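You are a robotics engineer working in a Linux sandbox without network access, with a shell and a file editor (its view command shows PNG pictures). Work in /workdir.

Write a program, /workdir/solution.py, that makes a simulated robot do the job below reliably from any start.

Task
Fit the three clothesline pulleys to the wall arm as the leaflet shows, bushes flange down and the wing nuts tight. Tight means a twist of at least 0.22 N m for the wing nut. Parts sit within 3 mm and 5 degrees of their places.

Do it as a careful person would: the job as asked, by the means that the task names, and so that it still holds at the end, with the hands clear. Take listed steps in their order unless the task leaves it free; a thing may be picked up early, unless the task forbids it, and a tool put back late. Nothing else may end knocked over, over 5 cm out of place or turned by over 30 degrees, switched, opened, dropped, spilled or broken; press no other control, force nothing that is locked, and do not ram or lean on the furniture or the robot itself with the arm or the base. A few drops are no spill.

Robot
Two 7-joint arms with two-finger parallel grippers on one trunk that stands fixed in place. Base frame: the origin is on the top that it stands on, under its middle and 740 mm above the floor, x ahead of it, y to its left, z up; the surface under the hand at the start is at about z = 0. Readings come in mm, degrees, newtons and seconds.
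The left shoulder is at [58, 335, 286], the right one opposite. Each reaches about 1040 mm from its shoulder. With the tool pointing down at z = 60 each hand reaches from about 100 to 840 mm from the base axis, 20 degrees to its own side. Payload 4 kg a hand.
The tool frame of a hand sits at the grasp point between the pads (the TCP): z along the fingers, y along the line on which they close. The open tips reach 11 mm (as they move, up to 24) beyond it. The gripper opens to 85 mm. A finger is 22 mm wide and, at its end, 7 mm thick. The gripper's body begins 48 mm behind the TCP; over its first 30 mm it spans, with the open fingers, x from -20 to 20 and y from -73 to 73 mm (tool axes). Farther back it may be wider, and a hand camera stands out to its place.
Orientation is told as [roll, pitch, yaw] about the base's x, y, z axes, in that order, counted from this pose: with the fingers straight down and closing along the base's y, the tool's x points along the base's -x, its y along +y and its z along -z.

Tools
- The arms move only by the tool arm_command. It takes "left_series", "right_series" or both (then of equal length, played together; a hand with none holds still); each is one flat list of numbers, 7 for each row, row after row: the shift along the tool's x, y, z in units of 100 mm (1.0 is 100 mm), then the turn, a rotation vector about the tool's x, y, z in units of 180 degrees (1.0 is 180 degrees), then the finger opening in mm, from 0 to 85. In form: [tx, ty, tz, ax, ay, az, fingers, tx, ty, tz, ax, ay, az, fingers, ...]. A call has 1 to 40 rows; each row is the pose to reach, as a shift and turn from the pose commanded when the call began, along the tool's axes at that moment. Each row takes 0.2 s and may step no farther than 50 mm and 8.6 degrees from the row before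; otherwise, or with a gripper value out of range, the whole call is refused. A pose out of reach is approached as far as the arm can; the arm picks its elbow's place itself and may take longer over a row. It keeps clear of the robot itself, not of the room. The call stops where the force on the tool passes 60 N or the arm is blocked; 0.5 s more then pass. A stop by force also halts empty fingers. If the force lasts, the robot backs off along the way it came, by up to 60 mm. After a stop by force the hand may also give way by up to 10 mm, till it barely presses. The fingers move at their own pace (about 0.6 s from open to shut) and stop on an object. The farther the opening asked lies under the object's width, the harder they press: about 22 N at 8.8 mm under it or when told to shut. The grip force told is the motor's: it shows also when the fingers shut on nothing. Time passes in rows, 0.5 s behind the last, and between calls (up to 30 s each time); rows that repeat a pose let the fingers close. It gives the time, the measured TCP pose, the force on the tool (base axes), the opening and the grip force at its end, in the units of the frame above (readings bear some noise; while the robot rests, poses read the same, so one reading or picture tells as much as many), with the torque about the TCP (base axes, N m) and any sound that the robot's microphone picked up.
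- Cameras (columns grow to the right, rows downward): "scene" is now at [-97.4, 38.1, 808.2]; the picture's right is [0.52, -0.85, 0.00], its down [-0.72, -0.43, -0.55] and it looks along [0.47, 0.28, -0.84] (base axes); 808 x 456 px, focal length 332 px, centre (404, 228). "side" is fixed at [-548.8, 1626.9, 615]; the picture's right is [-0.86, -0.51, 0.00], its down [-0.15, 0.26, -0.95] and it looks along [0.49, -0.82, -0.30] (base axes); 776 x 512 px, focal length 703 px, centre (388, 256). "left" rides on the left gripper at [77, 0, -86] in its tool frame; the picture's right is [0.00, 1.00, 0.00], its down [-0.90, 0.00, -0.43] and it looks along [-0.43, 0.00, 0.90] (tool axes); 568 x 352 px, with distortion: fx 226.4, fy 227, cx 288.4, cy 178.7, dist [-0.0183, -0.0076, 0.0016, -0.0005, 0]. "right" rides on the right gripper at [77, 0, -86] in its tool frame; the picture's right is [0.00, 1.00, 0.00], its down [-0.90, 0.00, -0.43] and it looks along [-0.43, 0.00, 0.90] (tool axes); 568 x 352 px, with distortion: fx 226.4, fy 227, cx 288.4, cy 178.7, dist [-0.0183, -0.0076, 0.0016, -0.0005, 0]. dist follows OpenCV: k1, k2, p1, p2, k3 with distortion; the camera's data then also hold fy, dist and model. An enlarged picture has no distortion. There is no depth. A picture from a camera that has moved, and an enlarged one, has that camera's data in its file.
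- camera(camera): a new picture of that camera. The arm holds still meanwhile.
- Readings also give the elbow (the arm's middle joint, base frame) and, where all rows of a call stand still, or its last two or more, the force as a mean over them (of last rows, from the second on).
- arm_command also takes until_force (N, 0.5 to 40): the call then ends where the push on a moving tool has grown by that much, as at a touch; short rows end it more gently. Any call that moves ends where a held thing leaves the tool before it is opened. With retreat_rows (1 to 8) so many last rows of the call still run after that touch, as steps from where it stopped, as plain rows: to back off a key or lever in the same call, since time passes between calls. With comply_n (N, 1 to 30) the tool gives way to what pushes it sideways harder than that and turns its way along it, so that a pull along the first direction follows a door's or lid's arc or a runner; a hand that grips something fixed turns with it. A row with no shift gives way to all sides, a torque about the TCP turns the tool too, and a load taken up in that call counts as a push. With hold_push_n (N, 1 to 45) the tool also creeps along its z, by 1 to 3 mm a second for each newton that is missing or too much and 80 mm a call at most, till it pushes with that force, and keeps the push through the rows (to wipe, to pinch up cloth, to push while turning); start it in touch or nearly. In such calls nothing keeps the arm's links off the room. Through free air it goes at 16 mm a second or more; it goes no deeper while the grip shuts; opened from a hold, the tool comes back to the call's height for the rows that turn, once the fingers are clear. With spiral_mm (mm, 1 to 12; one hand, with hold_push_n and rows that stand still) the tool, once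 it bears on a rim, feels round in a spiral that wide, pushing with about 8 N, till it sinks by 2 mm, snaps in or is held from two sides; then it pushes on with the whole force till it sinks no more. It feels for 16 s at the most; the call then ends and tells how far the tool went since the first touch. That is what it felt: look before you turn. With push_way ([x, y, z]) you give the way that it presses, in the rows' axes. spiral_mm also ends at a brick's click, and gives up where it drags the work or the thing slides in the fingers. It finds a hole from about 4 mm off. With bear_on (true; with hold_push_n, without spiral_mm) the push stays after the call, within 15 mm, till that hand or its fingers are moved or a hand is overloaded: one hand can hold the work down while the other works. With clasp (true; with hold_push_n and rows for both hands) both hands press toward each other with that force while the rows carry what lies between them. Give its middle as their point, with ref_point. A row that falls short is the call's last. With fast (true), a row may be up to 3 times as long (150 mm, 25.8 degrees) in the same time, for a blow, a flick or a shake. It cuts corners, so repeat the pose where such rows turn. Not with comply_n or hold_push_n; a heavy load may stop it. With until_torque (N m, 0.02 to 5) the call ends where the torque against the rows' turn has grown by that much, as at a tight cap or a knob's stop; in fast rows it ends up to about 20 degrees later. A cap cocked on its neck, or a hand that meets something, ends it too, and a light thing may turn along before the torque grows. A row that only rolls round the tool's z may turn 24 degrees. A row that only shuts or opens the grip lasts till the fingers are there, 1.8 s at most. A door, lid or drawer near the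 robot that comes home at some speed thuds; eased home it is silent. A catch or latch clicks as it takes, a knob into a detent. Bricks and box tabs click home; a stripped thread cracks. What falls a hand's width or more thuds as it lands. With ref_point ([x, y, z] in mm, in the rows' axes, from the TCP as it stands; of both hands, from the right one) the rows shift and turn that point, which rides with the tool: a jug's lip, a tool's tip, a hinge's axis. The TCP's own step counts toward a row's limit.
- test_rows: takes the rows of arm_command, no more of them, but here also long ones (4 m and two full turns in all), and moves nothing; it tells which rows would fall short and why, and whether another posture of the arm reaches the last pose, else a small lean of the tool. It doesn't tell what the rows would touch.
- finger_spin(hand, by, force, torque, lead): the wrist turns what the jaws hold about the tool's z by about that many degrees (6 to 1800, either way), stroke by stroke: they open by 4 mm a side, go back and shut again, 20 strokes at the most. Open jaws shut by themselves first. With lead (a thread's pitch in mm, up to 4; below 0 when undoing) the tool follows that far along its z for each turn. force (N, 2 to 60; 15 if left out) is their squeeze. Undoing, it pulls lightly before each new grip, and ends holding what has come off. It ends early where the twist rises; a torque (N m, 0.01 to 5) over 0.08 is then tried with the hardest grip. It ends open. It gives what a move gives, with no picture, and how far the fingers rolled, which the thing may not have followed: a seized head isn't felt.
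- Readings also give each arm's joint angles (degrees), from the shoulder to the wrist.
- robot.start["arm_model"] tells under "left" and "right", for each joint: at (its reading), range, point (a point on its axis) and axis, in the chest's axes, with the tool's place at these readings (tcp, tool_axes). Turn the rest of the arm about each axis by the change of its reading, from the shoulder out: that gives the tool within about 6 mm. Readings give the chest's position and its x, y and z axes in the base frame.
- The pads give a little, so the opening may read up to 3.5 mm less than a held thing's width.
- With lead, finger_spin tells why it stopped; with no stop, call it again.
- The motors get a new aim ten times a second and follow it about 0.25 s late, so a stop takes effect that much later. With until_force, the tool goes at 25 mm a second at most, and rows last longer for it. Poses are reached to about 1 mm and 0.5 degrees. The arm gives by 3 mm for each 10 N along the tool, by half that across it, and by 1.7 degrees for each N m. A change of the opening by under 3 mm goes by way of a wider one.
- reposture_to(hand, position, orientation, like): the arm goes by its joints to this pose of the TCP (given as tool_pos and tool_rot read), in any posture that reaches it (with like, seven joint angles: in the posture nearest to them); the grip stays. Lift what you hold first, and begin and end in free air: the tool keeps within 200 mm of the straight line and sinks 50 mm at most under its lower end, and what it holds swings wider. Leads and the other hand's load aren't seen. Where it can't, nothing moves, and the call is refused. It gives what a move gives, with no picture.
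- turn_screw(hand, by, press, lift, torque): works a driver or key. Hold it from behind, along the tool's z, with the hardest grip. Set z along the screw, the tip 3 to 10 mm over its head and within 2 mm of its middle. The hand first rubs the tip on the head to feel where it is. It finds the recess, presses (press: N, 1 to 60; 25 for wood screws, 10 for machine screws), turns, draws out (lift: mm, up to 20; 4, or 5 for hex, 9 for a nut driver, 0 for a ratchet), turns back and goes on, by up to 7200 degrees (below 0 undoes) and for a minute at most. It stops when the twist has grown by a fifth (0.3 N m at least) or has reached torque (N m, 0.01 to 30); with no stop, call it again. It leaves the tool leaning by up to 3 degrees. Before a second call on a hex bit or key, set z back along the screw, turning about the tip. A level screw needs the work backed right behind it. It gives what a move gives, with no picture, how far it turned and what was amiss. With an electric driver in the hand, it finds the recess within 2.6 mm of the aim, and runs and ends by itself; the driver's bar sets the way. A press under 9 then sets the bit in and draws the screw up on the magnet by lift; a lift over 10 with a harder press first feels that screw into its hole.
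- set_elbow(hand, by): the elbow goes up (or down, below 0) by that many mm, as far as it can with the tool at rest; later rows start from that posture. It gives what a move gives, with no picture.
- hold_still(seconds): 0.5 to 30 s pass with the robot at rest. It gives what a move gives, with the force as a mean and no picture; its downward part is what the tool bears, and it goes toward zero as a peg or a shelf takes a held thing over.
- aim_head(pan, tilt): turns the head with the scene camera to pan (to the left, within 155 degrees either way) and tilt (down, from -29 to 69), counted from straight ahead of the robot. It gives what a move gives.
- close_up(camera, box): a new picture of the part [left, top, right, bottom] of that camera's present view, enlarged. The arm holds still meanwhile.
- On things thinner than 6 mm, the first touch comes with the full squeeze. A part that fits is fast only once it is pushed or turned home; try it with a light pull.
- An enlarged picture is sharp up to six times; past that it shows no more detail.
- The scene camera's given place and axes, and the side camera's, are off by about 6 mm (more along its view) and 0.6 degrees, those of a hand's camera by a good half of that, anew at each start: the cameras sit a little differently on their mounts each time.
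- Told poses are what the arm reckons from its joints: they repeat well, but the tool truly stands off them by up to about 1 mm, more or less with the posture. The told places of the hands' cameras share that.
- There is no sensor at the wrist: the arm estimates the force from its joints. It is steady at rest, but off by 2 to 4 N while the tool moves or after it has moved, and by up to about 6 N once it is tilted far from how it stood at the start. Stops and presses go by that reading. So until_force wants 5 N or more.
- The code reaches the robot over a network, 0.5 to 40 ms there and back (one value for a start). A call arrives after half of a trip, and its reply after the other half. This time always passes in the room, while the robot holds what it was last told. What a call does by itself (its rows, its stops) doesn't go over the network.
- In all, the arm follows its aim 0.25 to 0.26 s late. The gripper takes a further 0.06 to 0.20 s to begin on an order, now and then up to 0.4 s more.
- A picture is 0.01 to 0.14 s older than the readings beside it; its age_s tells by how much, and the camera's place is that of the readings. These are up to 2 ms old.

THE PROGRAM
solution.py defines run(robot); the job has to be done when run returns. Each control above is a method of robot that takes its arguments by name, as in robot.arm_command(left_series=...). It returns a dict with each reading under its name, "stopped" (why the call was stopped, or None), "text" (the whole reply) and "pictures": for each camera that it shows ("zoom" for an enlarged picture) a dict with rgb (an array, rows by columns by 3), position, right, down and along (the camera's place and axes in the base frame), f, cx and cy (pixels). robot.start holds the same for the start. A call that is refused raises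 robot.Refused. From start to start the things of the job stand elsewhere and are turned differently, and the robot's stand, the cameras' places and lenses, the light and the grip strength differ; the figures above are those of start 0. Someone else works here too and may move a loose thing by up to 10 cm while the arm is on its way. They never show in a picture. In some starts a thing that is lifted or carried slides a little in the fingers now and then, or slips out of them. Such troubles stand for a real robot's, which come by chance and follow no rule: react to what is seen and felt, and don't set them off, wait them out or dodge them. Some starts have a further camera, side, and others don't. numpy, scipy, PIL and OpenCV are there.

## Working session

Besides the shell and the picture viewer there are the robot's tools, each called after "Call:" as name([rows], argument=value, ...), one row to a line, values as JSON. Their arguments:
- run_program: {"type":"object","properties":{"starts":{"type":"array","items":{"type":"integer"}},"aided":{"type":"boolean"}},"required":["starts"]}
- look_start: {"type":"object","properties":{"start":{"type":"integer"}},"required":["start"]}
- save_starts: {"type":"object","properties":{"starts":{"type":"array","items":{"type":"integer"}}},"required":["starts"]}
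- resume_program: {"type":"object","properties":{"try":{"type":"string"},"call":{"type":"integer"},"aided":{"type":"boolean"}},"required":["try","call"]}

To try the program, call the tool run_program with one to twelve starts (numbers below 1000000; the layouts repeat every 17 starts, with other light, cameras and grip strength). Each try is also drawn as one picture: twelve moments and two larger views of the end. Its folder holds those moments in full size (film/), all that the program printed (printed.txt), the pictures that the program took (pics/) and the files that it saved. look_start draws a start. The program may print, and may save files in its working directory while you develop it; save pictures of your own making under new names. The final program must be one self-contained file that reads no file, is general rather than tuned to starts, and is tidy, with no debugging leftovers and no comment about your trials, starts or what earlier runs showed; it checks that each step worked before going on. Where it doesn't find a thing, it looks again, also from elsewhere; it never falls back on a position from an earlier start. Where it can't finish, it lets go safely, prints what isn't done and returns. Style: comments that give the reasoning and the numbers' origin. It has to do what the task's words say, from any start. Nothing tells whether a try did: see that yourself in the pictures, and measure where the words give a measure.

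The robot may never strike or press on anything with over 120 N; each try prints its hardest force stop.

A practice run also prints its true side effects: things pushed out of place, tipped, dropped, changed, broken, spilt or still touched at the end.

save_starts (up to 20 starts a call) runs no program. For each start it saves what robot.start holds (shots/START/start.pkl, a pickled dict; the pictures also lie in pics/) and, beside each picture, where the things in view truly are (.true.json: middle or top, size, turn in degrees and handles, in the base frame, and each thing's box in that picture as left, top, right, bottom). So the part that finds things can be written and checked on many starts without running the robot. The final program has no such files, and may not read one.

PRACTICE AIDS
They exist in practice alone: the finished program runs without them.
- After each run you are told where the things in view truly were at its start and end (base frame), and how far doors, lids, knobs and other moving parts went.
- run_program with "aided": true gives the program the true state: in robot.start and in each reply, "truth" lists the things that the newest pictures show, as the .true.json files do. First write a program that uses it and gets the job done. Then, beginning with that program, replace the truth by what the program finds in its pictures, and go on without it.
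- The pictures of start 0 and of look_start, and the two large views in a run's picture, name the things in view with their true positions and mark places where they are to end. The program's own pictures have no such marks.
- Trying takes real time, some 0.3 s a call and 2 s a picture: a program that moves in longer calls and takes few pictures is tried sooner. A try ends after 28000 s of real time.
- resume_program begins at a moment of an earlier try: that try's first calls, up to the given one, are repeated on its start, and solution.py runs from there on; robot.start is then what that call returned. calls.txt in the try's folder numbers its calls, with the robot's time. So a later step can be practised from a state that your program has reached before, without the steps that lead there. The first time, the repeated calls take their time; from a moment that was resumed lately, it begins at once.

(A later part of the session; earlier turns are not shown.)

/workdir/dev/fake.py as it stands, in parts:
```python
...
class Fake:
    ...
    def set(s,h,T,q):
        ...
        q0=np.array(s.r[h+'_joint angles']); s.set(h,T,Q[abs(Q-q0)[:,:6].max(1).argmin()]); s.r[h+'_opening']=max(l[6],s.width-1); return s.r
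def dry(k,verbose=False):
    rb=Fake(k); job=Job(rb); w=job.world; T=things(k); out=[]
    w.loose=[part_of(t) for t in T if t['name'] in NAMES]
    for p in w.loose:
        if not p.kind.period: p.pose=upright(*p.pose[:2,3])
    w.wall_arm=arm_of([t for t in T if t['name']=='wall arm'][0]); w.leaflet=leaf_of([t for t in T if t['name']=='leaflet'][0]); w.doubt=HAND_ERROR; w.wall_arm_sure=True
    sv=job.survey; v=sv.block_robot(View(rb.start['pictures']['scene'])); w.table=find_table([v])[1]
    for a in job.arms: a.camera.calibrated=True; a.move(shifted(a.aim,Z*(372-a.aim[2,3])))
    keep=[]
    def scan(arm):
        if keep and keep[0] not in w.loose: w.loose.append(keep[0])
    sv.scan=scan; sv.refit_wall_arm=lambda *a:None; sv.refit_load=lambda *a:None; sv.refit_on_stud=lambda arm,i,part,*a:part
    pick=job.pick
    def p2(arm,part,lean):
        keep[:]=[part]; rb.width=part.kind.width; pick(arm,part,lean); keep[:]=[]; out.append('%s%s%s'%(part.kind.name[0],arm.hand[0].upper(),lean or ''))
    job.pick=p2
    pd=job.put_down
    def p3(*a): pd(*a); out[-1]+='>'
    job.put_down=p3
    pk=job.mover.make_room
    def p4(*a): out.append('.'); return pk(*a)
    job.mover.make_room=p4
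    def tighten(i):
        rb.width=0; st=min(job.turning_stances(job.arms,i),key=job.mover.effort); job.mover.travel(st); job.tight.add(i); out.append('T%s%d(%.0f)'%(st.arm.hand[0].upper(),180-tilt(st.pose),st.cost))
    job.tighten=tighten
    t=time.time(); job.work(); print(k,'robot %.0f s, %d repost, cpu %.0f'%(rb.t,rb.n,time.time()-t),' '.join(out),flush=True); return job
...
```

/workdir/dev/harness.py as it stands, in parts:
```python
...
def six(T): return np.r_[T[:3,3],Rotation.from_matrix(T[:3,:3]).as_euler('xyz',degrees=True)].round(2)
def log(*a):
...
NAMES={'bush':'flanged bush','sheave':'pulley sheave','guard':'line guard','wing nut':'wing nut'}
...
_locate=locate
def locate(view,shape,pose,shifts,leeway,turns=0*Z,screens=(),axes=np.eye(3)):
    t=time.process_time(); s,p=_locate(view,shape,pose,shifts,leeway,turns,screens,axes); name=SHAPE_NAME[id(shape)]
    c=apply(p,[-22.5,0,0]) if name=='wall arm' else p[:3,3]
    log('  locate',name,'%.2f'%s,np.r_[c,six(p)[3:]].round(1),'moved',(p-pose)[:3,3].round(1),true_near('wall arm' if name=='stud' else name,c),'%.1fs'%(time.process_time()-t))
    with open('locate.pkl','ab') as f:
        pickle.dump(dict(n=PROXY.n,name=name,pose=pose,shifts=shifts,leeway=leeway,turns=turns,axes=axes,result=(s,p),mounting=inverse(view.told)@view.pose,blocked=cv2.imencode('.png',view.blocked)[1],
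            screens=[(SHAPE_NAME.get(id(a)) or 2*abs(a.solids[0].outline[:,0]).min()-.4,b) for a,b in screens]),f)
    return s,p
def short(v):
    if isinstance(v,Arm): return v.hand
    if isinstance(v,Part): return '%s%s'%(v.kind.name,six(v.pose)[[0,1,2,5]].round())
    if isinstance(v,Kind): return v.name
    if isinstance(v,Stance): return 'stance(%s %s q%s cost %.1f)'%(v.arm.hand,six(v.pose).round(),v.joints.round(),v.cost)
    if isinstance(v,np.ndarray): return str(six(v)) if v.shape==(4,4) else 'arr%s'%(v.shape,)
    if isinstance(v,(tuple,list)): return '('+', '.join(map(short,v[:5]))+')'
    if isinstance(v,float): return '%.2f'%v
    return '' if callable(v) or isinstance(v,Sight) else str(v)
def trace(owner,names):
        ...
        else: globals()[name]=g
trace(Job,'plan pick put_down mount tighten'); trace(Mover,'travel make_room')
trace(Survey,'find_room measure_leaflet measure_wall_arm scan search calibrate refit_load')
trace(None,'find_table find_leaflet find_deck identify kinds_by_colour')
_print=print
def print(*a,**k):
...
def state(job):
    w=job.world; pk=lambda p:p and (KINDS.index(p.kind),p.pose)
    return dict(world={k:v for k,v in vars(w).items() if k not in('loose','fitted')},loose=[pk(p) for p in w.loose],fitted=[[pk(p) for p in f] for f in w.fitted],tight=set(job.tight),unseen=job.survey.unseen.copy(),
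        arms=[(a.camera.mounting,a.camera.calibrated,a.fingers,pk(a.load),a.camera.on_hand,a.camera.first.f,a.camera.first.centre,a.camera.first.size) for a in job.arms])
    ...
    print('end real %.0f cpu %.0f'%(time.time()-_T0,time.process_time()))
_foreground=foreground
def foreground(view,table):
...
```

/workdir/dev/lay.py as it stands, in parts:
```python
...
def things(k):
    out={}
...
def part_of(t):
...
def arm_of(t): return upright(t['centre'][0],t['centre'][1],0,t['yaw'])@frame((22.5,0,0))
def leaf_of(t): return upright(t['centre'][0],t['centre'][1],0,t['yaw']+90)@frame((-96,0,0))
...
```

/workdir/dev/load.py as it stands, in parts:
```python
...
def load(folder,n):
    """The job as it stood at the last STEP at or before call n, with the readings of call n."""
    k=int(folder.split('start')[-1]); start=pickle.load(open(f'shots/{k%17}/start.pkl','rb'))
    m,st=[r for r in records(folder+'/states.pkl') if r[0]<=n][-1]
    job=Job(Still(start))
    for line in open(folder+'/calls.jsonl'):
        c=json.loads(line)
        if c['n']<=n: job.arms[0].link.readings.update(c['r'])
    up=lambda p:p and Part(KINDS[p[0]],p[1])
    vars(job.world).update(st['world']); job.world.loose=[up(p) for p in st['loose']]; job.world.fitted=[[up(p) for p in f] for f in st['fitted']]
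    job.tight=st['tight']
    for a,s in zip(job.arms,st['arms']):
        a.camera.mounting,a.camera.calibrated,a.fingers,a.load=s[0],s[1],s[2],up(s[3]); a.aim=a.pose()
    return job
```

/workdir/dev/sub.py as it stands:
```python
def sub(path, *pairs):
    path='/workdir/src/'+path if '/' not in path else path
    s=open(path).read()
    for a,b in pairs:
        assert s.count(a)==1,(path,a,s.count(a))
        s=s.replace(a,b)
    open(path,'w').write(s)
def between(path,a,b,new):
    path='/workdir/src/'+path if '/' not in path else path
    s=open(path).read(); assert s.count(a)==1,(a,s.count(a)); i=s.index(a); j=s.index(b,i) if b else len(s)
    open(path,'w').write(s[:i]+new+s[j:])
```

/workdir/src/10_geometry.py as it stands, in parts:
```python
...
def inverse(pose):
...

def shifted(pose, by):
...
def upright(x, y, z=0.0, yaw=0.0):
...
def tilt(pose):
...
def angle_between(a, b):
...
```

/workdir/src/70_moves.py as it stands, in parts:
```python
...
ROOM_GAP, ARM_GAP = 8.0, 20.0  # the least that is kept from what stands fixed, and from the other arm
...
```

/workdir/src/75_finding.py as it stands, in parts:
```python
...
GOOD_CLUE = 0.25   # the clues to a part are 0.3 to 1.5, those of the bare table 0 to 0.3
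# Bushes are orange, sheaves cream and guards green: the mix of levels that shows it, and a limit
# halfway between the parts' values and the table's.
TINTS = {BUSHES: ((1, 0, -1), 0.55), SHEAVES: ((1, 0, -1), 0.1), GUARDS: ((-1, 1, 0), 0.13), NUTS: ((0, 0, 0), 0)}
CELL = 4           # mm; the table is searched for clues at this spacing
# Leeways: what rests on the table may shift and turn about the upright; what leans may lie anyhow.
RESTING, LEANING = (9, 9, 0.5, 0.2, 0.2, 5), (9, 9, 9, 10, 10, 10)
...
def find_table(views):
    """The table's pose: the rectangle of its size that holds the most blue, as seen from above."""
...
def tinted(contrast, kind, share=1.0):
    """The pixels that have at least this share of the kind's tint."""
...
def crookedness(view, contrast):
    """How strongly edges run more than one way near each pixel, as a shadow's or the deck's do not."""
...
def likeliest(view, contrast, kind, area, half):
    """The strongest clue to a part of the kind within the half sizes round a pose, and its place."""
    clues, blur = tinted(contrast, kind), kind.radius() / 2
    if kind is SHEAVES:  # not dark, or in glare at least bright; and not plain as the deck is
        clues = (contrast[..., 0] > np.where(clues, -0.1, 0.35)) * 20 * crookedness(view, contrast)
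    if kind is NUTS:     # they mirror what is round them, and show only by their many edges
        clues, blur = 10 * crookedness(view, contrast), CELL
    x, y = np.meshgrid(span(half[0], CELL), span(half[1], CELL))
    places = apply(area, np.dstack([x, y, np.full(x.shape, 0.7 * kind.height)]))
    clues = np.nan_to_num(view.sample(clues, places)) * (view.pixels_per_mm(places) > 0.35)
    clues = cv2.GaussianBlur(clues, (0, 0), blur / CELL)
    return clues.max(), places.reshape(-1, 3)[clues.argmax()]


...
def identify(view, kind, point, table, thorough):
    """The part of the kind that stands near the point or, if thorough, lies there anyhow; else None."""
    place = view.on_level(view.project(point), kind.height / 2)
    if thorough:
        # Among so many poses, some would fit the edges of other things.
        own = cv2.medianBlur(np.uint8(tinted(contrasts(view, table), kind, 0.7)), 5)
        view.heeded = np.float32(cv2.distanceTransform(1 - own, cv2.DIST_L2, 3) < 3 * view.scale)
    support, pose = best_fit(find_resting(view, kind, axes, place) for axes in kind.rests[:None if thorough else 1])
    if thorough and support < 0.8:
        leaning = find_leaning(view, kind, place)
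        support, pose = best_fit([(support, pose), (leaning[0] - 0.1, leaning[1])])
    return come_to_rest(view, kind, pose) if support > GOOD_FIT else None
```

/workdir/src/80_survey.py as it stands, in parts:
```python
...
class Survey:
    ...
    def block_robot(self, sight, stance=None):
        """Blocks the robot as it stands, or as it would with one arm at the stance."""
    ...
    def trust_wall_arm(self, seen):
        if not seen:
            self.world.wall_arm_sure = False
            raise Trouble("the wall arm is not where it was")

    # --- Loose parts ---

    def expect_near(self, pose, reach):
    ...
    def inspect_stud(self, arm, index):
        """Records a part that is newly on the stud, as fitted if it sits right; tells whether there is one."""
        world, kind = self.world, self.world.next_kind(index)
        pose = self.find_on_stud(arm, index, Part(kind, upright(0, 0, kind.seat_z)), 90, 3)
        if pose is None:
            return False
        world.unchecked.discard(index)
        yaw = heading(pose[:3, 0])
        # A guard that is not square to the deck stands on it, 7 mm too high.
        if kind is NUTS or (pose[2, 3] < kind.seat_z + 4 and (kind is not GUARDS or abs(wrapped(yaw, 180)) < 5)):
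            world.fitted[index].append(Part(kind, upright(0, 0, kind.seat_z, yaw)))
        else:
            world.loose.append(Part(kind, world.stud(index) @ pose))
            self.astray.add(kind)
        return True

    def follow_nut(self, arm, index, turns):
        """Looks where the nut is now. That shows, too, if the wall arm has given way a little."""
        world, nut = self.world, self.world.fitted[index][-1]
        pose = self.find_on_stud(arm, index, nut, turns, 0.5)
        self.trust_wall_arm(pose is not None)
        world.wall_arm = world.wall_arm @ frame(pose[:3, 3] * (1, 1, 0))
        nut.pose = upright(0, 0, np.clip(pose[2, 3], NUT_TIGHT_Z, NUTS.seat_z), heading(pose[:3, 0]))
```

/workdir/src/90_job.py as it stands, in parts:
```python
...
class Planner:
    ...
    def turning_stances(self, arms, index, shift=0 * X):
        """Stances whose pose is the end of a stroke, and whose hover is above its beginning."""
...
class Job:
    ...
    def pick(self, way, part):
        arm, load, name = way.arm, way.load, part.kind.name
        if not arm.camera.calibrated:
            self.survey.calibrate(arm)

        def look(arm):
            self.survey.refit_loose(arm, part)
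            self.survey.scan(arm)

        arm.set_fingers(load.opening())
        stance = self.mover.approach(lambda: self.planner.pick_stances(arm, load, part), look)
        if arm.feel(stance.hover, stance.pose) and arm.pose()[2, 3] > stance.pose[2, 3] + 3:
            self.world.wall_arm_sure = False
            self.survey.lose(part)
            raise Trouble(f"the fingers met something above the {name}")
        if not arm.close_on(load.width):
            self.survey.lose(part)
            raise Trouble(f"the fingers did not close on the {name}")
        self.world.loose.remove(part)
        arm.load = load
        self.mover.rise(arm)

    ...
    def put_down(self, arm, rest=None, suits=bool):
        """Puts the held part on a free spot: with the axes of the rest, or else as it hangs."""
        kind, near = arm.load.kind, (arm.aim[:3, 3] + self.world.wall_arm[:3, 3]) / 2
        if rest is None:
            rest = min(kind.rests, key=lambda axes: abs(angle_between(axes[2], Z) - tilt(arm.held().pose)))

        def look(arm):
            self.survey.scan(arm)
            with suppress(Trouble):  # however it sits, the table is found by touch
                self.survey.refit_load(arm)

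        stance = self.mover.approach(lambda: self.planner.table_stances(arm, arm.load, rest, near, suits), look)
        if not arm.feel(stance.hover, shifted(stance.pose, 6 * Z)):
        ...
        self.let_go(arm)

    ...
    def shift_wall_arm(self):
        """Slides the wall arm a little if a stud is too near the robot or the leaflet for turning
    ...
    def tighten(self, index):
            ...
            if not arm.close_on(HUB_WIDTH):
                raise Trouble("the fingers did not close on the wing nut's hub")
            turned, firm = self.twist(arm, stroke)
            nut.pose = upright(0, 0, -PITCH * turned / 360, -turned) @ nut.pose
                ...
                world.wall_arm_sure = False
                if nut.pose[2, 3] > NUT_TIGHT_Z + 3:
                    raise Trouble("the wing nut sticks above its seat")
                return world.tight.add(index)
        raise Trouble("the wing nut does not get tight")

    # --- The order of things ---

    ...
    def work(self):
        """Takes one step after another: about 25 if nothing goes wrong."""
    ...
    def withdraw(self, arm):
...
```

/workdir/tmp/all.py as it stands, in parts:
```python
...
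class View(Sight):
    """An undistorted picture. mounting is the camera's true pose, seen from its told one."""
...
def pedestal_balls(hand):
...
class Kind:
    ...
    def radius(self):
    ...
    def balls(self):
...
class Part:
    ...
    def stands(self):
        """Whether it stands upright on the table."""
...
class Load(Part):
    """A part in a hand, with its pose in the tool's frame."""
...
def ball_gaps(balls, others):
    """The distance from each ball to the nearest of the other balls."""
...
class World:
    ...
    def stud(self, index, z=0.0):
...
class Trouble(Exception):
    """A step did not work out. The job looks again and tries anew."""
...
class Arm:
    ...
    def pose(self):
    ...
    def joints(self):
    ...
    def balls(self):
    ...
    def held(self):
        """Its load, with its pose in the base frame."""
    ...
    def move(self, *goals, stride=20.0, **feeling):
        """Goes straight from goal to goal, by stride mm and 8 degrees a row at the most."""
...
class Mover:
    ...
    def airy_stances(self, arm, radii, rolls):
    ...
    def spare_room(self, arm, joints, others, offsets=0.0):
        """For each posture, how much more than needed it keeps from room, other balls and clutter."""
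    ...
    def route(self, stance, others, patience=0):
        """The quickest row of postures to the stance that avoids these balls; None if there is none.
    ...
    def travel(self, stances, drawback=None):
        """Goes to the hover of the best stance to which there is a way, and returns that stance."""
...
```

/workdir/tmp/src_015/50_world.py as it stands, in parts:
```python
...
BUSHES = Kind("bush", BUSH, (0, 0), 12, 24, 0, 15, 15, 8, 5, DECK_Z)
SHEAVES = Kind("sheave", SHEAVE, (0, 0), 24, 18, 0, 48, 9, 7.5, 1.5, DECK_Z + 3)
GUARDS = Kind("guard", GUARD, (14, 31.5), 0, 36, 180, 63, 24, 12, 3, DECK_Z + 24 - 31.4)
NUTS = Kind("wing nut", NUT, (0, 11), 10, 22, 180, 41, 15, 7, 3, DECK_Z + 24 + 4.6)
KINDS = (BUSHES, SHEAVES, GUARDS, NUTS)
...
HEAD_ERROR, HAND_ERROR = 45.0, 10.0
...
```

```bash
cd /workdir/dev; python3 - <<'EOF'
from sub import *
sub('75_finding.py',
('''# Bushes are orange, sheaves cream and guards green: the mix of levels that shows it, and a limit
# halfway between the parts' values and the table's.
TINTS = {BUSHES: ((1, 0, -1), 0.55), SHEAVES: ((1, 0, -1), 0.1), GUARDS: ((-1, 1, 0), 0.13), NUTS: ((0, 0, 0), 0)}
''','''# Bushes are orange and guards green: the mix of levels that shows it, and a limit halfway
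# between the parts' values and the table's.
WARMTH = (1, 0, -1)
TINTS = {BUSHES: (WARMTH, 0.55), GUARDS: ((-1, 1, 0), 0.13)}
'''),
('''    clues, blur = tinted(contrast, kind), kind.radius() / 2
    if kind is SHEAVES:  # not dark, or in glare at least bright; and not plain as the deck is
        clues = (contrast[..., 0] > np.where(clues, -0.1, 0.35)) * 20 * crookedness(view, contrast)
    if kind is NUTS:     # they mirror what is round them, and show only by their many edges
''','''    blur = kind.radius() / 2
    if kind in TINTS:
        clues = tinted(contrast, kind)
    elif kind is SHEAVES:  # cream: warm even in the shade, bright even in glare, and not plain as the deck is
        clues = (contrast[..., 0] > np.where(contrast @ WARMTH > 0.1, -0.1, 0.35)) * 20 * crookedness(view, contrast)
    else:  # nuts mirror what is round them, and show only by their many edges
'''),
('''    if thorough:
        # Among''','''    if thorough and kind in TINTS:
        # Among'''))
sub('80_survey.py',
('''            world.fitted[index].append(Part(kind, upright(0, 0, kind.seat_z, yaw)))
''','''            height = np.clip(pose[2, 3], NUT_TIGHT_Z, kind.seat_z) if kind is NUTS else kind.seat_z
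            world.fitted[index].append(Part(kind, upright(0, 0, height, yaw)))
'''),
('''        self.trust_wall_arm(pose is not None)
''','''        if pose is None:
            self.doubt_nut(index, "the wing nut is not seen on its stud")
'''),
('''    def follow_nut(self''','''    def doubt_nut(self, index, reason):
        """Ends the step, to look anew for the wall arm and for the nut on this stud."""
        self.world.fitted[index].pop()
        self.world.unchecked.add(index)
        self.world.wall_arm_sure = False
        raise Trouble(reason)

    def follow_nut(self'''))
sub('90_job.py',
('''                world.wall_arm_sure = False
                raise Trouble("the fingers met something beside the wing nut")
''','''                self.survey.doubt_nut(index, "the fingers met something beside the wing nut")
'''),
('''                raise Trouble("the fingers did not close on the wing nut's hub")
''','''                self.survey.doubt_nut(index, "the fingers did not close on the wing nut's hub")
'''),
('''                world.wall_arm_sure = False
                if nut.pose[2, 3] > NUT_TIGHT_Z + 3:
                    raise Trouble("the wing nut sticks above its seat")
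                return world.tight.add(index)
''','''                if nut.pose[2, 3] > NUT_TIGHT_Z + 3:
                    self.survey.doubt_nut(index, "the wing nut sticks above its seat")
                world.tight.add(index)
                world.wall_arm_sure = False  # the last twist may have turned it
                return
'''),
('''        arm.load = load
''','''        arm.load = replace(load)
'''),
('''            rest = min(kind.rests, key=lambda axes: abs(angle_between(axes[2], Z) - tilt(arm.held().pose)))
''','''            rest = kind.rests[0] if tilt(arm.held().pose) < 25 else arm.held().pose[:3, :3]
'''))

sub('/workdir/dev/harness.py',
('def locate(view,shape,pose,shifts,leeway,turns=0*Z,','def locate(view,shape,pose,shifts,leeway,turns=(),'),
("    log('  locate',name,","    if leeway is not LEANING: log('  locate',name,"),
("    with open('locate.pkl','ab') as f:\n","    if leeway is LEANING: return s,p\n    with open('locate.pkl','ab') as f:\n"),
("    if isinstance(v,Part): return '%s%s'%(v.kind.name,six(v.pose)[[0,1,2,5]].round())","    if isinstance(v,Load): return 'load(w%d lean %.0f)'%(v.width,180-tilt(v.pose))\n    if isinstance(v,Part): return '%s%s tilt %.0f'%(v.kind.name,six(v.pose)[[0,1,2,5]].round(),tilt(v.pose))"),
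("    if isinstance(v,(tuple,list)): return '('+', '.join(map(short,v[:5]))+')'","    if isinstance(v,list) and v and isinstance(v[0],Stance): return '%d stances'%len(v)\n    if isinstance(v,(tuple,list)): return '('+', '.join(map(short,v[:5]))+')'"),
("trace(Job,'plan pick put_down mount tighten'); trace(Mover,'travel make_room')","trace(Job,'pick put_down mount tighten rescue check_stud twist'); trace(Mover,'travel make_room'); trace(Planner,'pairing best_shift')"),
("calibrate refit_load')","calibrate refit_load inspect_stud lose')"),
("identify kinds_by_colour')","identify find_leaning')"),
("pk=lambda p:p and (KINDS.index(p.kind),p.pose)","pk=lambda p:p and (KINDS.index(p.kind),p.pose,getattr(p,'width',0))"),
("tight=set(job.tight),unseen=job.survey.unseen.copy(),","promise=job.survey.promise.copy(),astray=[KINDS.index(k) for k in job.survey.astray],"))
between('/workdir/dev/harness.py','_foreground=foreground',None,'''_contrasts=contrasts
def contrasts(view,table):
    if view.f<300:
        with open('scans.pkl','ab') as f: pickle.dump(dict(n=PROXY.n,mounting=inverse(view.told)@view.pose,blocked=cv2.imencode('.png',view.blocked)[1],table=table,truth=PROXY.truth),f)
    return _contrasts(view,table)
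_likeliest=likeliest
def likeliest(view,contrast,kind,area,half):
    r=_likeliest(view,contrast,kind,area,half)
    if r[0]>.2: log('  clue',kind.name,'%.2f'%r[0],r[1][:2].round())
    return r
''')
sub('/workdir/dev/load.py',
("up=lambda p:p and Part(KINDS[p[0]],p[1])","up=lambda p:p and (Load(KINDS[p[0]],p[1],p[2]) if p[2] else Part(KINDS[p[0]],p[1]))"),
("    job.tight=st['tight']","    job.survey.promise=st['promise']; job.survey.astray={KINDS[k] for k in st['astray']}"))
between('/workdir/dev/fake.py','def dry(',None,'''def dry(k,tumble=None):
    rb=Fake(k); job=Job(rb); w=job.world; T=things(k); out=[]
    w.loose=[part_of(t) for t in T if t['name'] in NAMES]
    for p in w.loose:
        if not p.kind.period: p.pose=upright(*p.pose[:2,3])
    w.wall_arm=arm_of([t for t in T if t['name']=='wall arm'][0]); w.leaflet=leaf_of([t for t in T if t['name']=='leaflet'][0]); w.doubt=HAND_ERROR; w.wall_arm_sure=True
    sv=job.survey; v=sv.block_robot(View(rb.start['pictures']['scene'])); w.table=find_table([v])[1]
    for a in job.arms: a.camera.calibrated=True; a.move(shifted(a.aim,Z*(372-a.aim[2,3])))
    if tumble: tumble(w)
    for name in 'scan search refit_wall_arm refit_load refit_loose follow_nut'.split(): setattr(sv,name,lambda *a:None)
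    sv.find_on_stud=lambda arm,i,part,*a:part.pose
    def mw(): w.wall_arm_sure=True
    sv.measure_wall_arm=mw
    def wrap(o,name,before=None,after=None):
        f=getattr(o,name)
        def g(*a):
            if before: before(*a)
            r=f(*a)
            if after: after(r,*a)
            return r
        setattr(o,name,g)
    wrap(job,'pick',lambda way,part:(setattr(rb,'width',way.load.width),out.append('%s%s%s%s'%(part.kind.name[0],way.arm.hand[0].upper(),round(180-tilt(way.load.pose)) or '','' if part.stands() else '@%d'%tilt(part.pose)))))
    wrap(job,'put_down',None,lambda *a:out.append('>'))
    wrap(job.mover,'make_room',lambda *a:out.append('.'))
    last=[0]
    def bs(r):
        if r.any(): rb.width=54; last[0]=r; out.append('SHIFT%s'%r[:2])
    wrap(job.planner,'best_shift',None,bs)
    def sw(r):
        if r: w.wall_arm=shifted(w.wall_arm,last[0])
    wrap(job,'shift_wall_arm',None,sw)
    def tighten(i):
        if job.shift_wall_arm(): return
        rb.width=0; st=job.mover.travel(job.planner.turning_stances(job.arms,i)); w.tight.add(i); out.append('T%s(%.0f)'%(st.arm.hand[0].upper(),st.cost))
    job.tighten=tighten
    t=time.time(); job.work()
    for a in job.arms: job.withdraw(a)
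    print(k,'robot %.0f s, cpu %.0f'%(rb.t,time.time()-t),'OK' if len(w.tight)==3 else 'FAIL',' '.join(out).replace(' >','>').replace(' .','.'),flush=True); return job
if sys.argv[0].endswith('fake.py'):
    for k in (map(int,sys.argv[1:]) if sys.argv[1:] else range(17)): dry(k)
''')
EOF
cd ..; (timeout 560 python3 dev/fake.py 0 2 4 6 8 10 12 14 16 > tmp/f1.txt 2>&1 & timeout 560 python3 dev/fake.py 1 3 5 7 9 11 13 15 > tmp/f2.txt 2>&1; wait); cat tmp/f1.txt tmp/f2.txt | uniq -c | cut -c1-260
```

```text
      1 0 robot 354 s, cpu 8 OK bR. bL. bR25. sL. sL sL gL gL gL5 wL TL(0) wL. TL(0) wL TL(0)
      1 2 robot 376 s, cpu 11 OK bR. bR bL25. sL5 sR5. sL17. gL gL gL5 wL.. TR(0) wR TR(0) wR TR(0)
      1 4 robot 405 s, cpu 11 OK bL. bL bL10 sL sL5 sL10 gL5 gR. gL25. SHIFT[30. 10.] wL5 TL(0) wL TL(0) wL17. TL(0)
      1 6 robot 365 s, cpu 11 OK bL bL10 bR10. sR sL. sL gL gL gL. wL TL(0) wL. TL(0) wL TL(0).
      1 8 robot 343 s, cpu 12 OK bR. bL. bL17 sL sL sL5 gL gL gL wL TL(0) wL TL(0) wL TL(0)
      1 10 robot 400 s, cpu 12 OK bL bR10. bL25. sL5 sL10 sR.. gR. gR gR10. SHIFT[  0. -40.] wR TR(0) wR.. TR(12) wL. TL(0)
      1 12 robot 369 s, cpu 9 OK bR. bR10 bL. sL sL5 sR5. gR gR gR wR TR(0) wR5 TR(0) wR TR(0)
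      1 14 robot 432 s, cpu 27 OK bR.. bR5 bL5. sL5 sL sR10.. gR gR5. gL5. wL. TL(0) wR... TR(7) wL5. TL(4)
      1 16 robot 398 s, cpu 12 OK bL bL bL17. sL sL sR17.. gR gR gR10. wR TR(0) wR TR(0) wR17.... TR(9)
      1 1 robot 343 s, cpu 12 OK bL bL bL5 sL5 sL10 sR10. gR gR gR wR TR(0) wR TR(0) wL. TL(0)
      1 3 robot 380 s, cpu 8 OK bR. bR bL. sL sL sR. gR gR gL. wL TL(0) wL TL(0) wR. TR(0)
      1 5 robot 451 s, cpu 12 OK bL5 bL17 bL33> bR5.. sR.. sL. sR5.. gR5. gR. gL5. SHIFT[  0. -40.]. wR. TL(0) wR5.. TR(4) wR10 TR(0)
      1 7 robot 370 s, cpu 10 OK bL bL bL10 sL sL5 sR10.. gR. gR gR5 wR. TR(0) wR TR(0) wL. TL(3).
      2 Trying anew: no posture with a free way to it reaches the place.
      1 9 robot 411 s, cpu 35 OK bR. bR10..... bR10..... bR17.... bL17. sL5 sL5 sL33> sL gL gL gL10 wL. TR(0) wR TR(0) wR TR(0)
      1 11 robot 379 s, cpu 11 OK bR. bL. bL17 sL sL5 sR5. gR gR gL. wL. TR(0) wR. TR(0) wR5 TR(0)
      2 Trying anew: no posture with a free way to it reaches the place.
      1 13 robot 424 s, cpu 28 OK bR10.. bL25. bR40.> bR sR5 sR10 sR17..... sR17..... sR25. gR5 gR gL17. wL TL(0) wL. TL(0) wR. TR(0)
      7 Trying anew: no posture with a free way to it reaches the place.
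      1 15 robot 449 s, cpu 87 OK bR.. bR bR17..... bR17..... bR17..... bR17..... bR17..... bR17..... bR17..... bR33................> bR.. sL5. sL17 sR17.. gR gR. gR. wR.. TR(7) wR5.. TR(12) wL5... TR(0)
```

```bash
cd /workdir; cat > dev/t18.py <<'EOF'
import sys; k=int(sys.argv[1])
exec(open('/workdir/dev/fake.py').read())
class Done(Exception): pass
mr=Mover.make_room
def make_room(s,arm,st):
    r=mr(s,arm,st)
    if r is None:
        a=st.arm; print('fail',a.hand,six(st.pose).round(),six(st.hover).round(),st.joints.round(),'cost',st.cost,'from',a.joints().round(),a.pose()[:3,3].round(),'other',arm.pose()[:3,3].round(),arm.joints().round())
        P=[p for p in s.airy_stances(arm,(280,400),[0]) if ball_gaps(st.balls,p.balls).min()>ARM_GAP]
        print(' parkings',len(P),'free route',[bool(s.route(st,pedestal_balls(arm.hand),p)) for p in(0,2)],'spare at goal',s.spare_room(a,st.joints[None],pedestal_balls(arm.hand)).ravel(),'at start',s.spare_room(a,a.joints()[None],pedestal_balls(arm.hand)).ravel())
        print(' away',[bool(s.route(p,a.balls())) for p in P])
        N.append(1)
        if len(N)>2: raise Done
    return r
N=[]; Mover.make_room=make_room
try: dry(k)
except Done: pass
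EOF
for k in 15 9 13; do python3 dev/t18.py $k; done
```

```text
fail right [153. 321.  31. 180.  17.  15.] [153. 321. 121. 180.  17.  15.] [ 75.  67.   0.  30. -15.  92. -59.] cost 6.10151490313533 from [ 70.  46.   0.  73.  -0.  61. 136.] [260. 211. 119.] other [314. 448. 220.] [-25.   3.   0. 121.  -0.  56.   0.]
 parkings 33 free route [False, False] spare at goal [ 4.443 -7.557 11.   ] at start [74.284 84.105 11.076]
 away [False, False, False, False, False, False, False, False, True, True, True, True, True, True, True, True, True, True, True, True, True, True, True, True, True, True, True, True, True, True, True, True, True]
fail right [153. 321.  31. 180.  17. -15.] [153. 321. 121. 180.  17. -15.] [ 74.  57.  -0.  51. -18.  73. -84.] cost 6.2099082948917275 from [ 70.  46.   0.  73.  -0.  61. 136.] [260. 211. 119.] other [314. 448. 220.] [-25.   3.   0. 121.  -0.  56.   0.]
 parkings 35 free route [False, False] spare at goal [ 3.92 -8.08 11.  ] at start [74.284 84.105 11.076]
 away [False, False, False, False, False, False, False, True, True, True, True, True, True, True, True, True, True, True, True, True, True, True, True, True, True, True, True, True, True, True, True, True, True, True, True]
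fail right [153. 320.  31. 180.  17. -45.] [153. 320. 121. 180.  17. -45.] [  75.   50.    0.   66.  -18.   57. -111.] cost 5.754516048188802 from [ 70.  46.   0.  73.  -0.  61. 136.] [260. 211. 119.] other [314. 448. 220.] [-25.   3.   0. 121.  -0.  56.   0.]
 parkings 36 free route [False, False] spare at goal [ 5.794 -5.88  11.   ] at start [74.284 84.105 11.076]
 away [False, False, False, False, False, False, False, True, True, True, True, True, True, True, True, True, True, True, True, True, True, True, True, True, True, True, True, True, True, True, True, True, True, True, True, True]
fail right [134. 255.  31. 180.  10. -15.] [134. 255. 120. 180.  10. -15.] [ 78.  47.   0.  71. -11.  62. -87.] cost 5.833883982895889 from [ 69.  54.   0.  56.  -0.  70. 110.] [286. 262. 119.] other [-169.  658.  220.] [-125.   18.   -0.  102.    0.   60.    0.]
 parkings 25 free route [False, False] spare at goal [ 2.831 -4.554 11.   ] at start [68.59  69.665 11.076]
 away [False, False, False, False, False, False, False, False, False, True, True, True, True, True, True, True, True, True, True, True, True, True, True, True, True]
fail right [134. 254.  31. 180.  10. -45.] [134. 254. 120. 180.  10. -45.] [  78.   44.    0.   78.  -10.   53. -118.] cost 6.126970095384758 from [ 69.  54.   0.  56.  -0.  70. 110.] [286. 262. 119.] other [-169.  658.  220.] [-125.   18.   -0.  102.    0.   60.    0.]
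 parkings 28 free route [False, False] spare at goal [ 3.835 -7.571 11.   ] at start [68.59  69.665 11.076]
 away [False, False, False, False, False, False, False, False, False, False, False, False, True, True, True, True, True, True, True, True, True, True, True, True, True, True, True, True]
fail right [134. 255.  31. 180.  10. -15.] [134. 255. 120. 180.  10. -15.] [ 96.  52.  38.  71. -42.  71. -68.] cost 8.833883982895873 from [ 69.  54.   0.  56.  -0.  70. 110.] [286. 262. 119.] other [-169.  658.  220.] [-125.   18.   -0.  102.    0.   60.    0.]
 parkings 24 free route [False, False] spare at goal [ 2.831 -4.554 11.   ] at start [68.59  69.665 11.076]
 away [False, False, False, False, False, False, False, False, True, True, True, True, True, True, True, True, True, True, True, True, True, True, True, True]
fail right [  91.  227.   31.  180.   10. -105.] [  91.  227.  120.  180.   10. -105.] [ 63.  45. -43.  90.  42.  52. 134.] cost 8.384719436142438 from [-29.  24. -63.  76.  22.  92. 149.] [ 481. -252.  372.] other [443. 123. 372.] [ -9.  25. -61.  75.  22.  93. 131.]
 parkings 29 free route [False, False] spare at goal [ 5.076 -1.556 11.   ] at start [174.395 534.    147.   ]
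 away [True, True, False, False, True, True, True, True, True, True, True, True, True, True, True, True, True, True, True, True, True, True, True, True, True, True, True, True, True]
fail right [149. 305.  25. 180.  17.  15.] [149. 305. 116. 180.  17.  15.] [ 75.  63.   0.  39. -15.  87. -58.] cost 6.0295238373873135 from [70. 54.  0. 57.  4. 78. 20.] [282. 210. 115.] other [132. 600. 380.] [-75.  -5.   0.  98.   0.  87.   0.]
 parkings 28 free route [False, False] spare at goal [ 4.264 -7.736 11.   ] at start [89.427 97.62  11.23 ]
 away [False, False, False, False, False, False, False, False, False, True, True, True, True, True, True, True, True, True, True, True, True, True, True, True, True, True, True, True]
fail right [149. 305.  25. 180.  17.  15.] [149. 305. 116. 180.  17.  15.] [ 84.  65.  33.  39. -43.  92. -48.] cost 9.029523837387334 from [70. 54.  0. 57.  4. 78. 20.] [282. 210. 115.] other [132. 600. 380.] [-75.  -5.   0.  98.   0.  87.   0.]
 parkings 24 free route [False, False] spare at goal [ 4.264 -7.736 11.   ] at start [89.427 97.62  11.23 ]
 away [False, False, False, False, False, True, True, True, True, True, True, True, True, True, True, True, True, True, True, True, True, True, True, True]
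```

```bash
cd /workdir && ls && wc -l src/*.py && cat src/10_geometry.py src/20_shapes.py
```

```text
__pycache__
dev
pics
runs
shots
solution.py
src
start0
tmp
   110 src/10_geometry.py
   137 src/20_shapes.py
   237 src/30_vision.py
   113 src/40_body.py
   230 src/50_world.py
   177 src/60_robot.py
   228 src/70_moves.py
   140 src/75_finding.py
   294 src/80_survey.py
   419 src/90_job.py
  2085 total
import itertools
from collections import namedtuple
from contextlib import suppress
from dataclasses import dataclass, field, replace
from functools import lru_cache, partial

import cv2
import numpy as np
from scipy.optimize import least_squares, linear_sum_assignment
from scipy.sparse.csgraph import dijkstra
from scipy.spatial.distance import cdist
from scipy.spatial.transform import Rotation

# ---------------------------------------------------------------------------
# Frames. A pose is a 4 x 4 matrix; lengths are in mm and angles in degrees.
# ---------------------------------------------------------------------------

X, Y, Z = np.eye(3)
FINGERS_DOWN = np.diag([-1.0, 1.0, -1.0])  # the tool's axes at roll = pitch = yaw = 0


def frame(position=(0, 0, 0), axes=None):
    pose = np.eye(4)
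    pose[:3, 3] = position
    if axes is not None:
        pose[:3, :3] = axes
    return pose


def turn(vector):
    """The rotation matrix of a rotation vector."""
    return Rotation.from_rotvec(vector, degrees=True).as_matrix()


def turn_of(axes):
    """The rotation vector of a rotation matrix."""
    return Rotation.from_matrix(axes).as_rotvec(degrees=True)


def apply(pose, points):
    return np.asarray(points, float) @ pose[:3, :3].T + pose[:3, 3]


def inverse(pose):
    return frame(-pose[:3, :3].T @ pose[:3, 3], pose[:3, :3].T)


def shifted(pose, by):
    return frame(pose[:3, 3] + by, pose[:3, :3])


def upright(x, y, z=0.0, yaw=0.0):
    return frame((x, y, z), turn(yaw * Z))


def turned_about(pose, pivot, vector):
    """The pose after a turn about an axis through the pivot."""
    rotation = turn(vector)
    return frame(pivot - rotation @ pivot, rotation) @ pose


def levelled(pose):
    """The pose with its z set upright by the shortest turn."""
    axis = unit(np.cross(pose[:3, 2], Z))
    return turned_about(pose, pose[:3, 3], axis * tilt(pose))


def tilt(pose):
    return angle_between(pose[:3, 2], Z)


def heading(vector):
    return np.degrees(np.arctan2(vector[1], vector[0]))


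def angle_between(a, b):
    return np.degrees(np.arccos(np.clip(unit(a) @ unit(b), -1, 1)))


def wrapped(angle, period=360.0):
    return (angle + period / 2) % period - period / 2


def length(vectors):
    return np.linalg.norm(vectors, axis=-1)


def unit(vectors):
    return vectors / np.maximum(length(vectors)[..., None], 1e-9)


def apart(a, b):
    """The distance between two poses as seen from above."""
    return length(a[:2, 3] - b[:2, 3])


def span(half, step):
    """Steps from -half to half, with 0 among them."""
    count = int(round(half / step))
    return np.arange(-count, count + 1) * step


def grid(step, *half_vectors):
    """All vectors, step apart, within plus and minus each of the given ones."""
    points = np.zeros((1, 3))
    for half in half_vectors:
        points = (points[:, None] + span(length(half), step)[:, None] * unit(half)).reshape(-1, 3)
    return points


# ---------------------------------------------------------------------------
# Solid models of the things, for fitting their edges to pictures.
# ---------------------------------------------------------------------------


def in_polygon(polygon, a, b):
    inside = np.zeros(a.shape, bool)
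    for (a0, b0), (a1, b1) in zip(polygon, np.roll(polygon, -1, 0)):
        if b0 != b1:
            inside ^= ((b0 > b) != (b1 > b)) & (a < a0 + (b - b0) * (a1 - a0) / (b1 - b0))
    return inside


def line_points(start, end, spacing):
    """Points along a line and its direction at each."""
    count = max(1, int(length(end - start) / spacing))
    share = (np.arange(count)[:, None] + 0.5) / count
    return start + (end - start) * share, np.tile(unit(end - start), (count, 1))


class Turned:
    """A body turned about z, from its (radius, height) profile, outer side rising."""

    def __init__(self, profile, spacing=1.0):
        self.profile = np.array(profile, float)
        self.spacing = spacing
        self.corners = np.array([turn(angle * Z) @ (r, 0, z) for r, z in profile for angle in range(0, 360, 15)])

    def contains(self, points):
        return in_polygon(self.profile, length(points[..., :2]), points[..., 2])

    def edges(self, eye):
        for (r, z), (next_r, next_z) in zip(self.profile, np.roll(self.profile, -1, 0)):
            angle = np.linspace(0, 2 * np.pi, int(2 * np.pi * r / self.spacing), endpoint=False)
            outward = np.c_[np.cos(angle), np.sin(angle), 0 * angle]
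            yield outward * r + z * Z, np.cross(Z, outward)
            if next_z - z > 2:
                # The outline of a cone lies where its tangent plane holds the eye.
                cosine = (r + (next_r - r) * (eye[2] - z) / (next_z - z)) / length(eye[:2])
                if abs(cosine) < 1:
                    for side in (-1, 1):
                        way = turn((heading(eye) + side * np.degrees(np.arccos(cosine))) * Z) @ X
                        yield line_points(way * r + z * Z, way * next_r + next_z * Z, self.spacing)


class Slab:
    """A convex (y, z) outline drawn out along x, with its edges rounded by a radius."""

    def __init__(self, outline, x_range, rounding=0.0, spacing=1.0):
        self.outline = np.array(outline, float)
        self.x_range = x_range
        self.rounding = rounding
        self.spacing = spacing
        corners = np.c_[np.zeros(len(outline)), self.outline]
        sides = list(zip(corners, np.roll(corners, -1, 0)))
        normals = [unit(np.cross(b - a, X)) for a, b in sides]
        normals = [n * np.sign(n @ (a - corners.mean(0))) for n, (a, _) in zip(normals, sides)]
        low, high = x_range[0] * X, x_range[1] * X
        self.corners = np.vstack([corners + low, corners + high])
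        self.creases = []  # the ends of each edge and the normals of its two faces
        for k, (a, b) in enumerate(sides):
            self.creases += [(a + low, b + low, normals[k], -X), (a + high, b + high, normals[k], X),
                             (a + low, a + high, normals[k], normals[k - 1])]

    def contains(self, points):
        # The core alone counts, or the slab would hide its own rounded outline.
        margin = self.rounding / 2
        inside = (points[..., 0] > self.x_range[0] + margin) & (points[..., 0] < self.x_range[1] - margin)
        for start, _, normal, _ in self.creases[::3]:
            inside &= (points - start) @ normal < -margin
        return inside

    def edges(self, eye):
        for start, end, first, second in self.creases:
            sight = eye - (start + end) / 2
            faces_seen = int(sight @ first > 0) + int(sight @ second > 0)
            # A rounded edge is sharp in a picture only where it is the outline.
            if faces_seen == 1 or (faces_seen == 2 and not self.rounding):
                outward = unit(np.cross(end - start, sight))
                outward *= np.sign(outward @ (first + second))
                inset = self.rounding * (outward - (first + second) / (1 + first @ second))
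                trim = unit(end - start) * self.rounding
                yield line_points(start + trim + inset, end - trim + inset, self.spacing)


def block(x_range, y_range, z_range, **options):
    (y0, y1), (z0, z1) = y_range, z_range
    return Slab([(y0, z0), (y1, z0), (y1, z1), (y0, z1)], x_range, **options)


class Shape:
    """Solids that make up one thing, each of them hiding the others' edges."""

    def __init__(self, *solids, bore=0.0):
        self.solids = solids
        self.bore = bore  # the radius of a hole along z through all of them
        self.corners = np.vstack([solid.corners for solid in solids])
        self.radius = length(self.corners[:, :2]).max()
        self.middle = (self.corners.min(0) + self.corners.max(0)) / 2

    def hides(self, points, eye):
        # Sight lines are sampled finely next to the point and coarsely farther off.
        line = points[:, None] + unit(eye - points)[:, None] * np.geomspace(0.5, 110, 64)[:, None]
        solid = np.any([solid.contains(line) for solid in self.solids], 0)
        return (solid & (length(line[..., :2]) >= self.bore)).any(1)

    def edges(self, eye):
        pieces = [piece for solid in self.solids for piece in solid.edges(eye)]
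        points, tangents = (np.vstack(column) for column in zip(*pieces))
        seen = ~self.hides(points, eye)
        return points[seen], tangents[seen]


# All sizes below were measured on enlarged pictures of the things. Each part's frame has
# its origin under its bore and z along the bore; a guard's legs and a nut's wings lie along y.
BUSH = Shape(Turned([(4.4, 0), (12, 0), (12, 3), (7.5, 3), (7.5, 23), (6.5, 24), (4.4, 24)]))
SHEAVE = Shape(Turned([(7.9, 1.2), (9.1, 0), (24, 0), (24, 4), (19, 9), (24, 14), (24, 18),
                       (9.1, 18), (7.9, 16.8)], spacing=1.5))
GUARD = Shape(block((-13.9, 13.9), (-31, 31), (31.4, 36)),
              block((-13.6, 13.6), (-31.2, -27.7), (0, 34), rounding=1.0),
              block((-13.6, 13.6), (27.7, 31.2), (0, 34), rounding=1.0),
              Turned([(4.77, 36)], spacing=0.4), Turned([(4.77, 31.4)], spacing=0.4), bore=4.77)
WING = [(6, 10.9), (7, 3), (12.7, 3.6), (20.4, 13.9), (19.9, 17.9), (18.6, 21.3), (12.2, 21.1)]
NUT = Shape(Turned([(4.3, 0), (9.55, 0), (7.86, 11), (4.3, 11)], spacing=0.6),
            Slab(WING, (-2, 2), rounding=0.7),
            Slab([(-y, z) for y, z in WING], (-2, 2), rounding=0.7))

# The wall arm's frame lies on the table under the middle stud, x away from the wall plate.
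STUD_X = (-105.0, 0.0, 105.0)
DECK_Z, STUD_TOP_Z = 16.0, 55.0
WALL_ARM = Shape(block((-180, 140), (-27, 27), (0, DECK_Z), spacing=4),
                 block((-185, -180), (-45, 45), (0, 80), spacing=4))
# A stud is plain up to z = 39.5 and bright above, where its thread is.
STUD = Shape(Turned([(0, DECK_Z), (3.9, DECK_Z), (3.9, 39.5), (3.9, 53.5), (2.8, STUD_TOP_Z),
                     (0, STUD_TOP_Z)], spacing=0.6))
```

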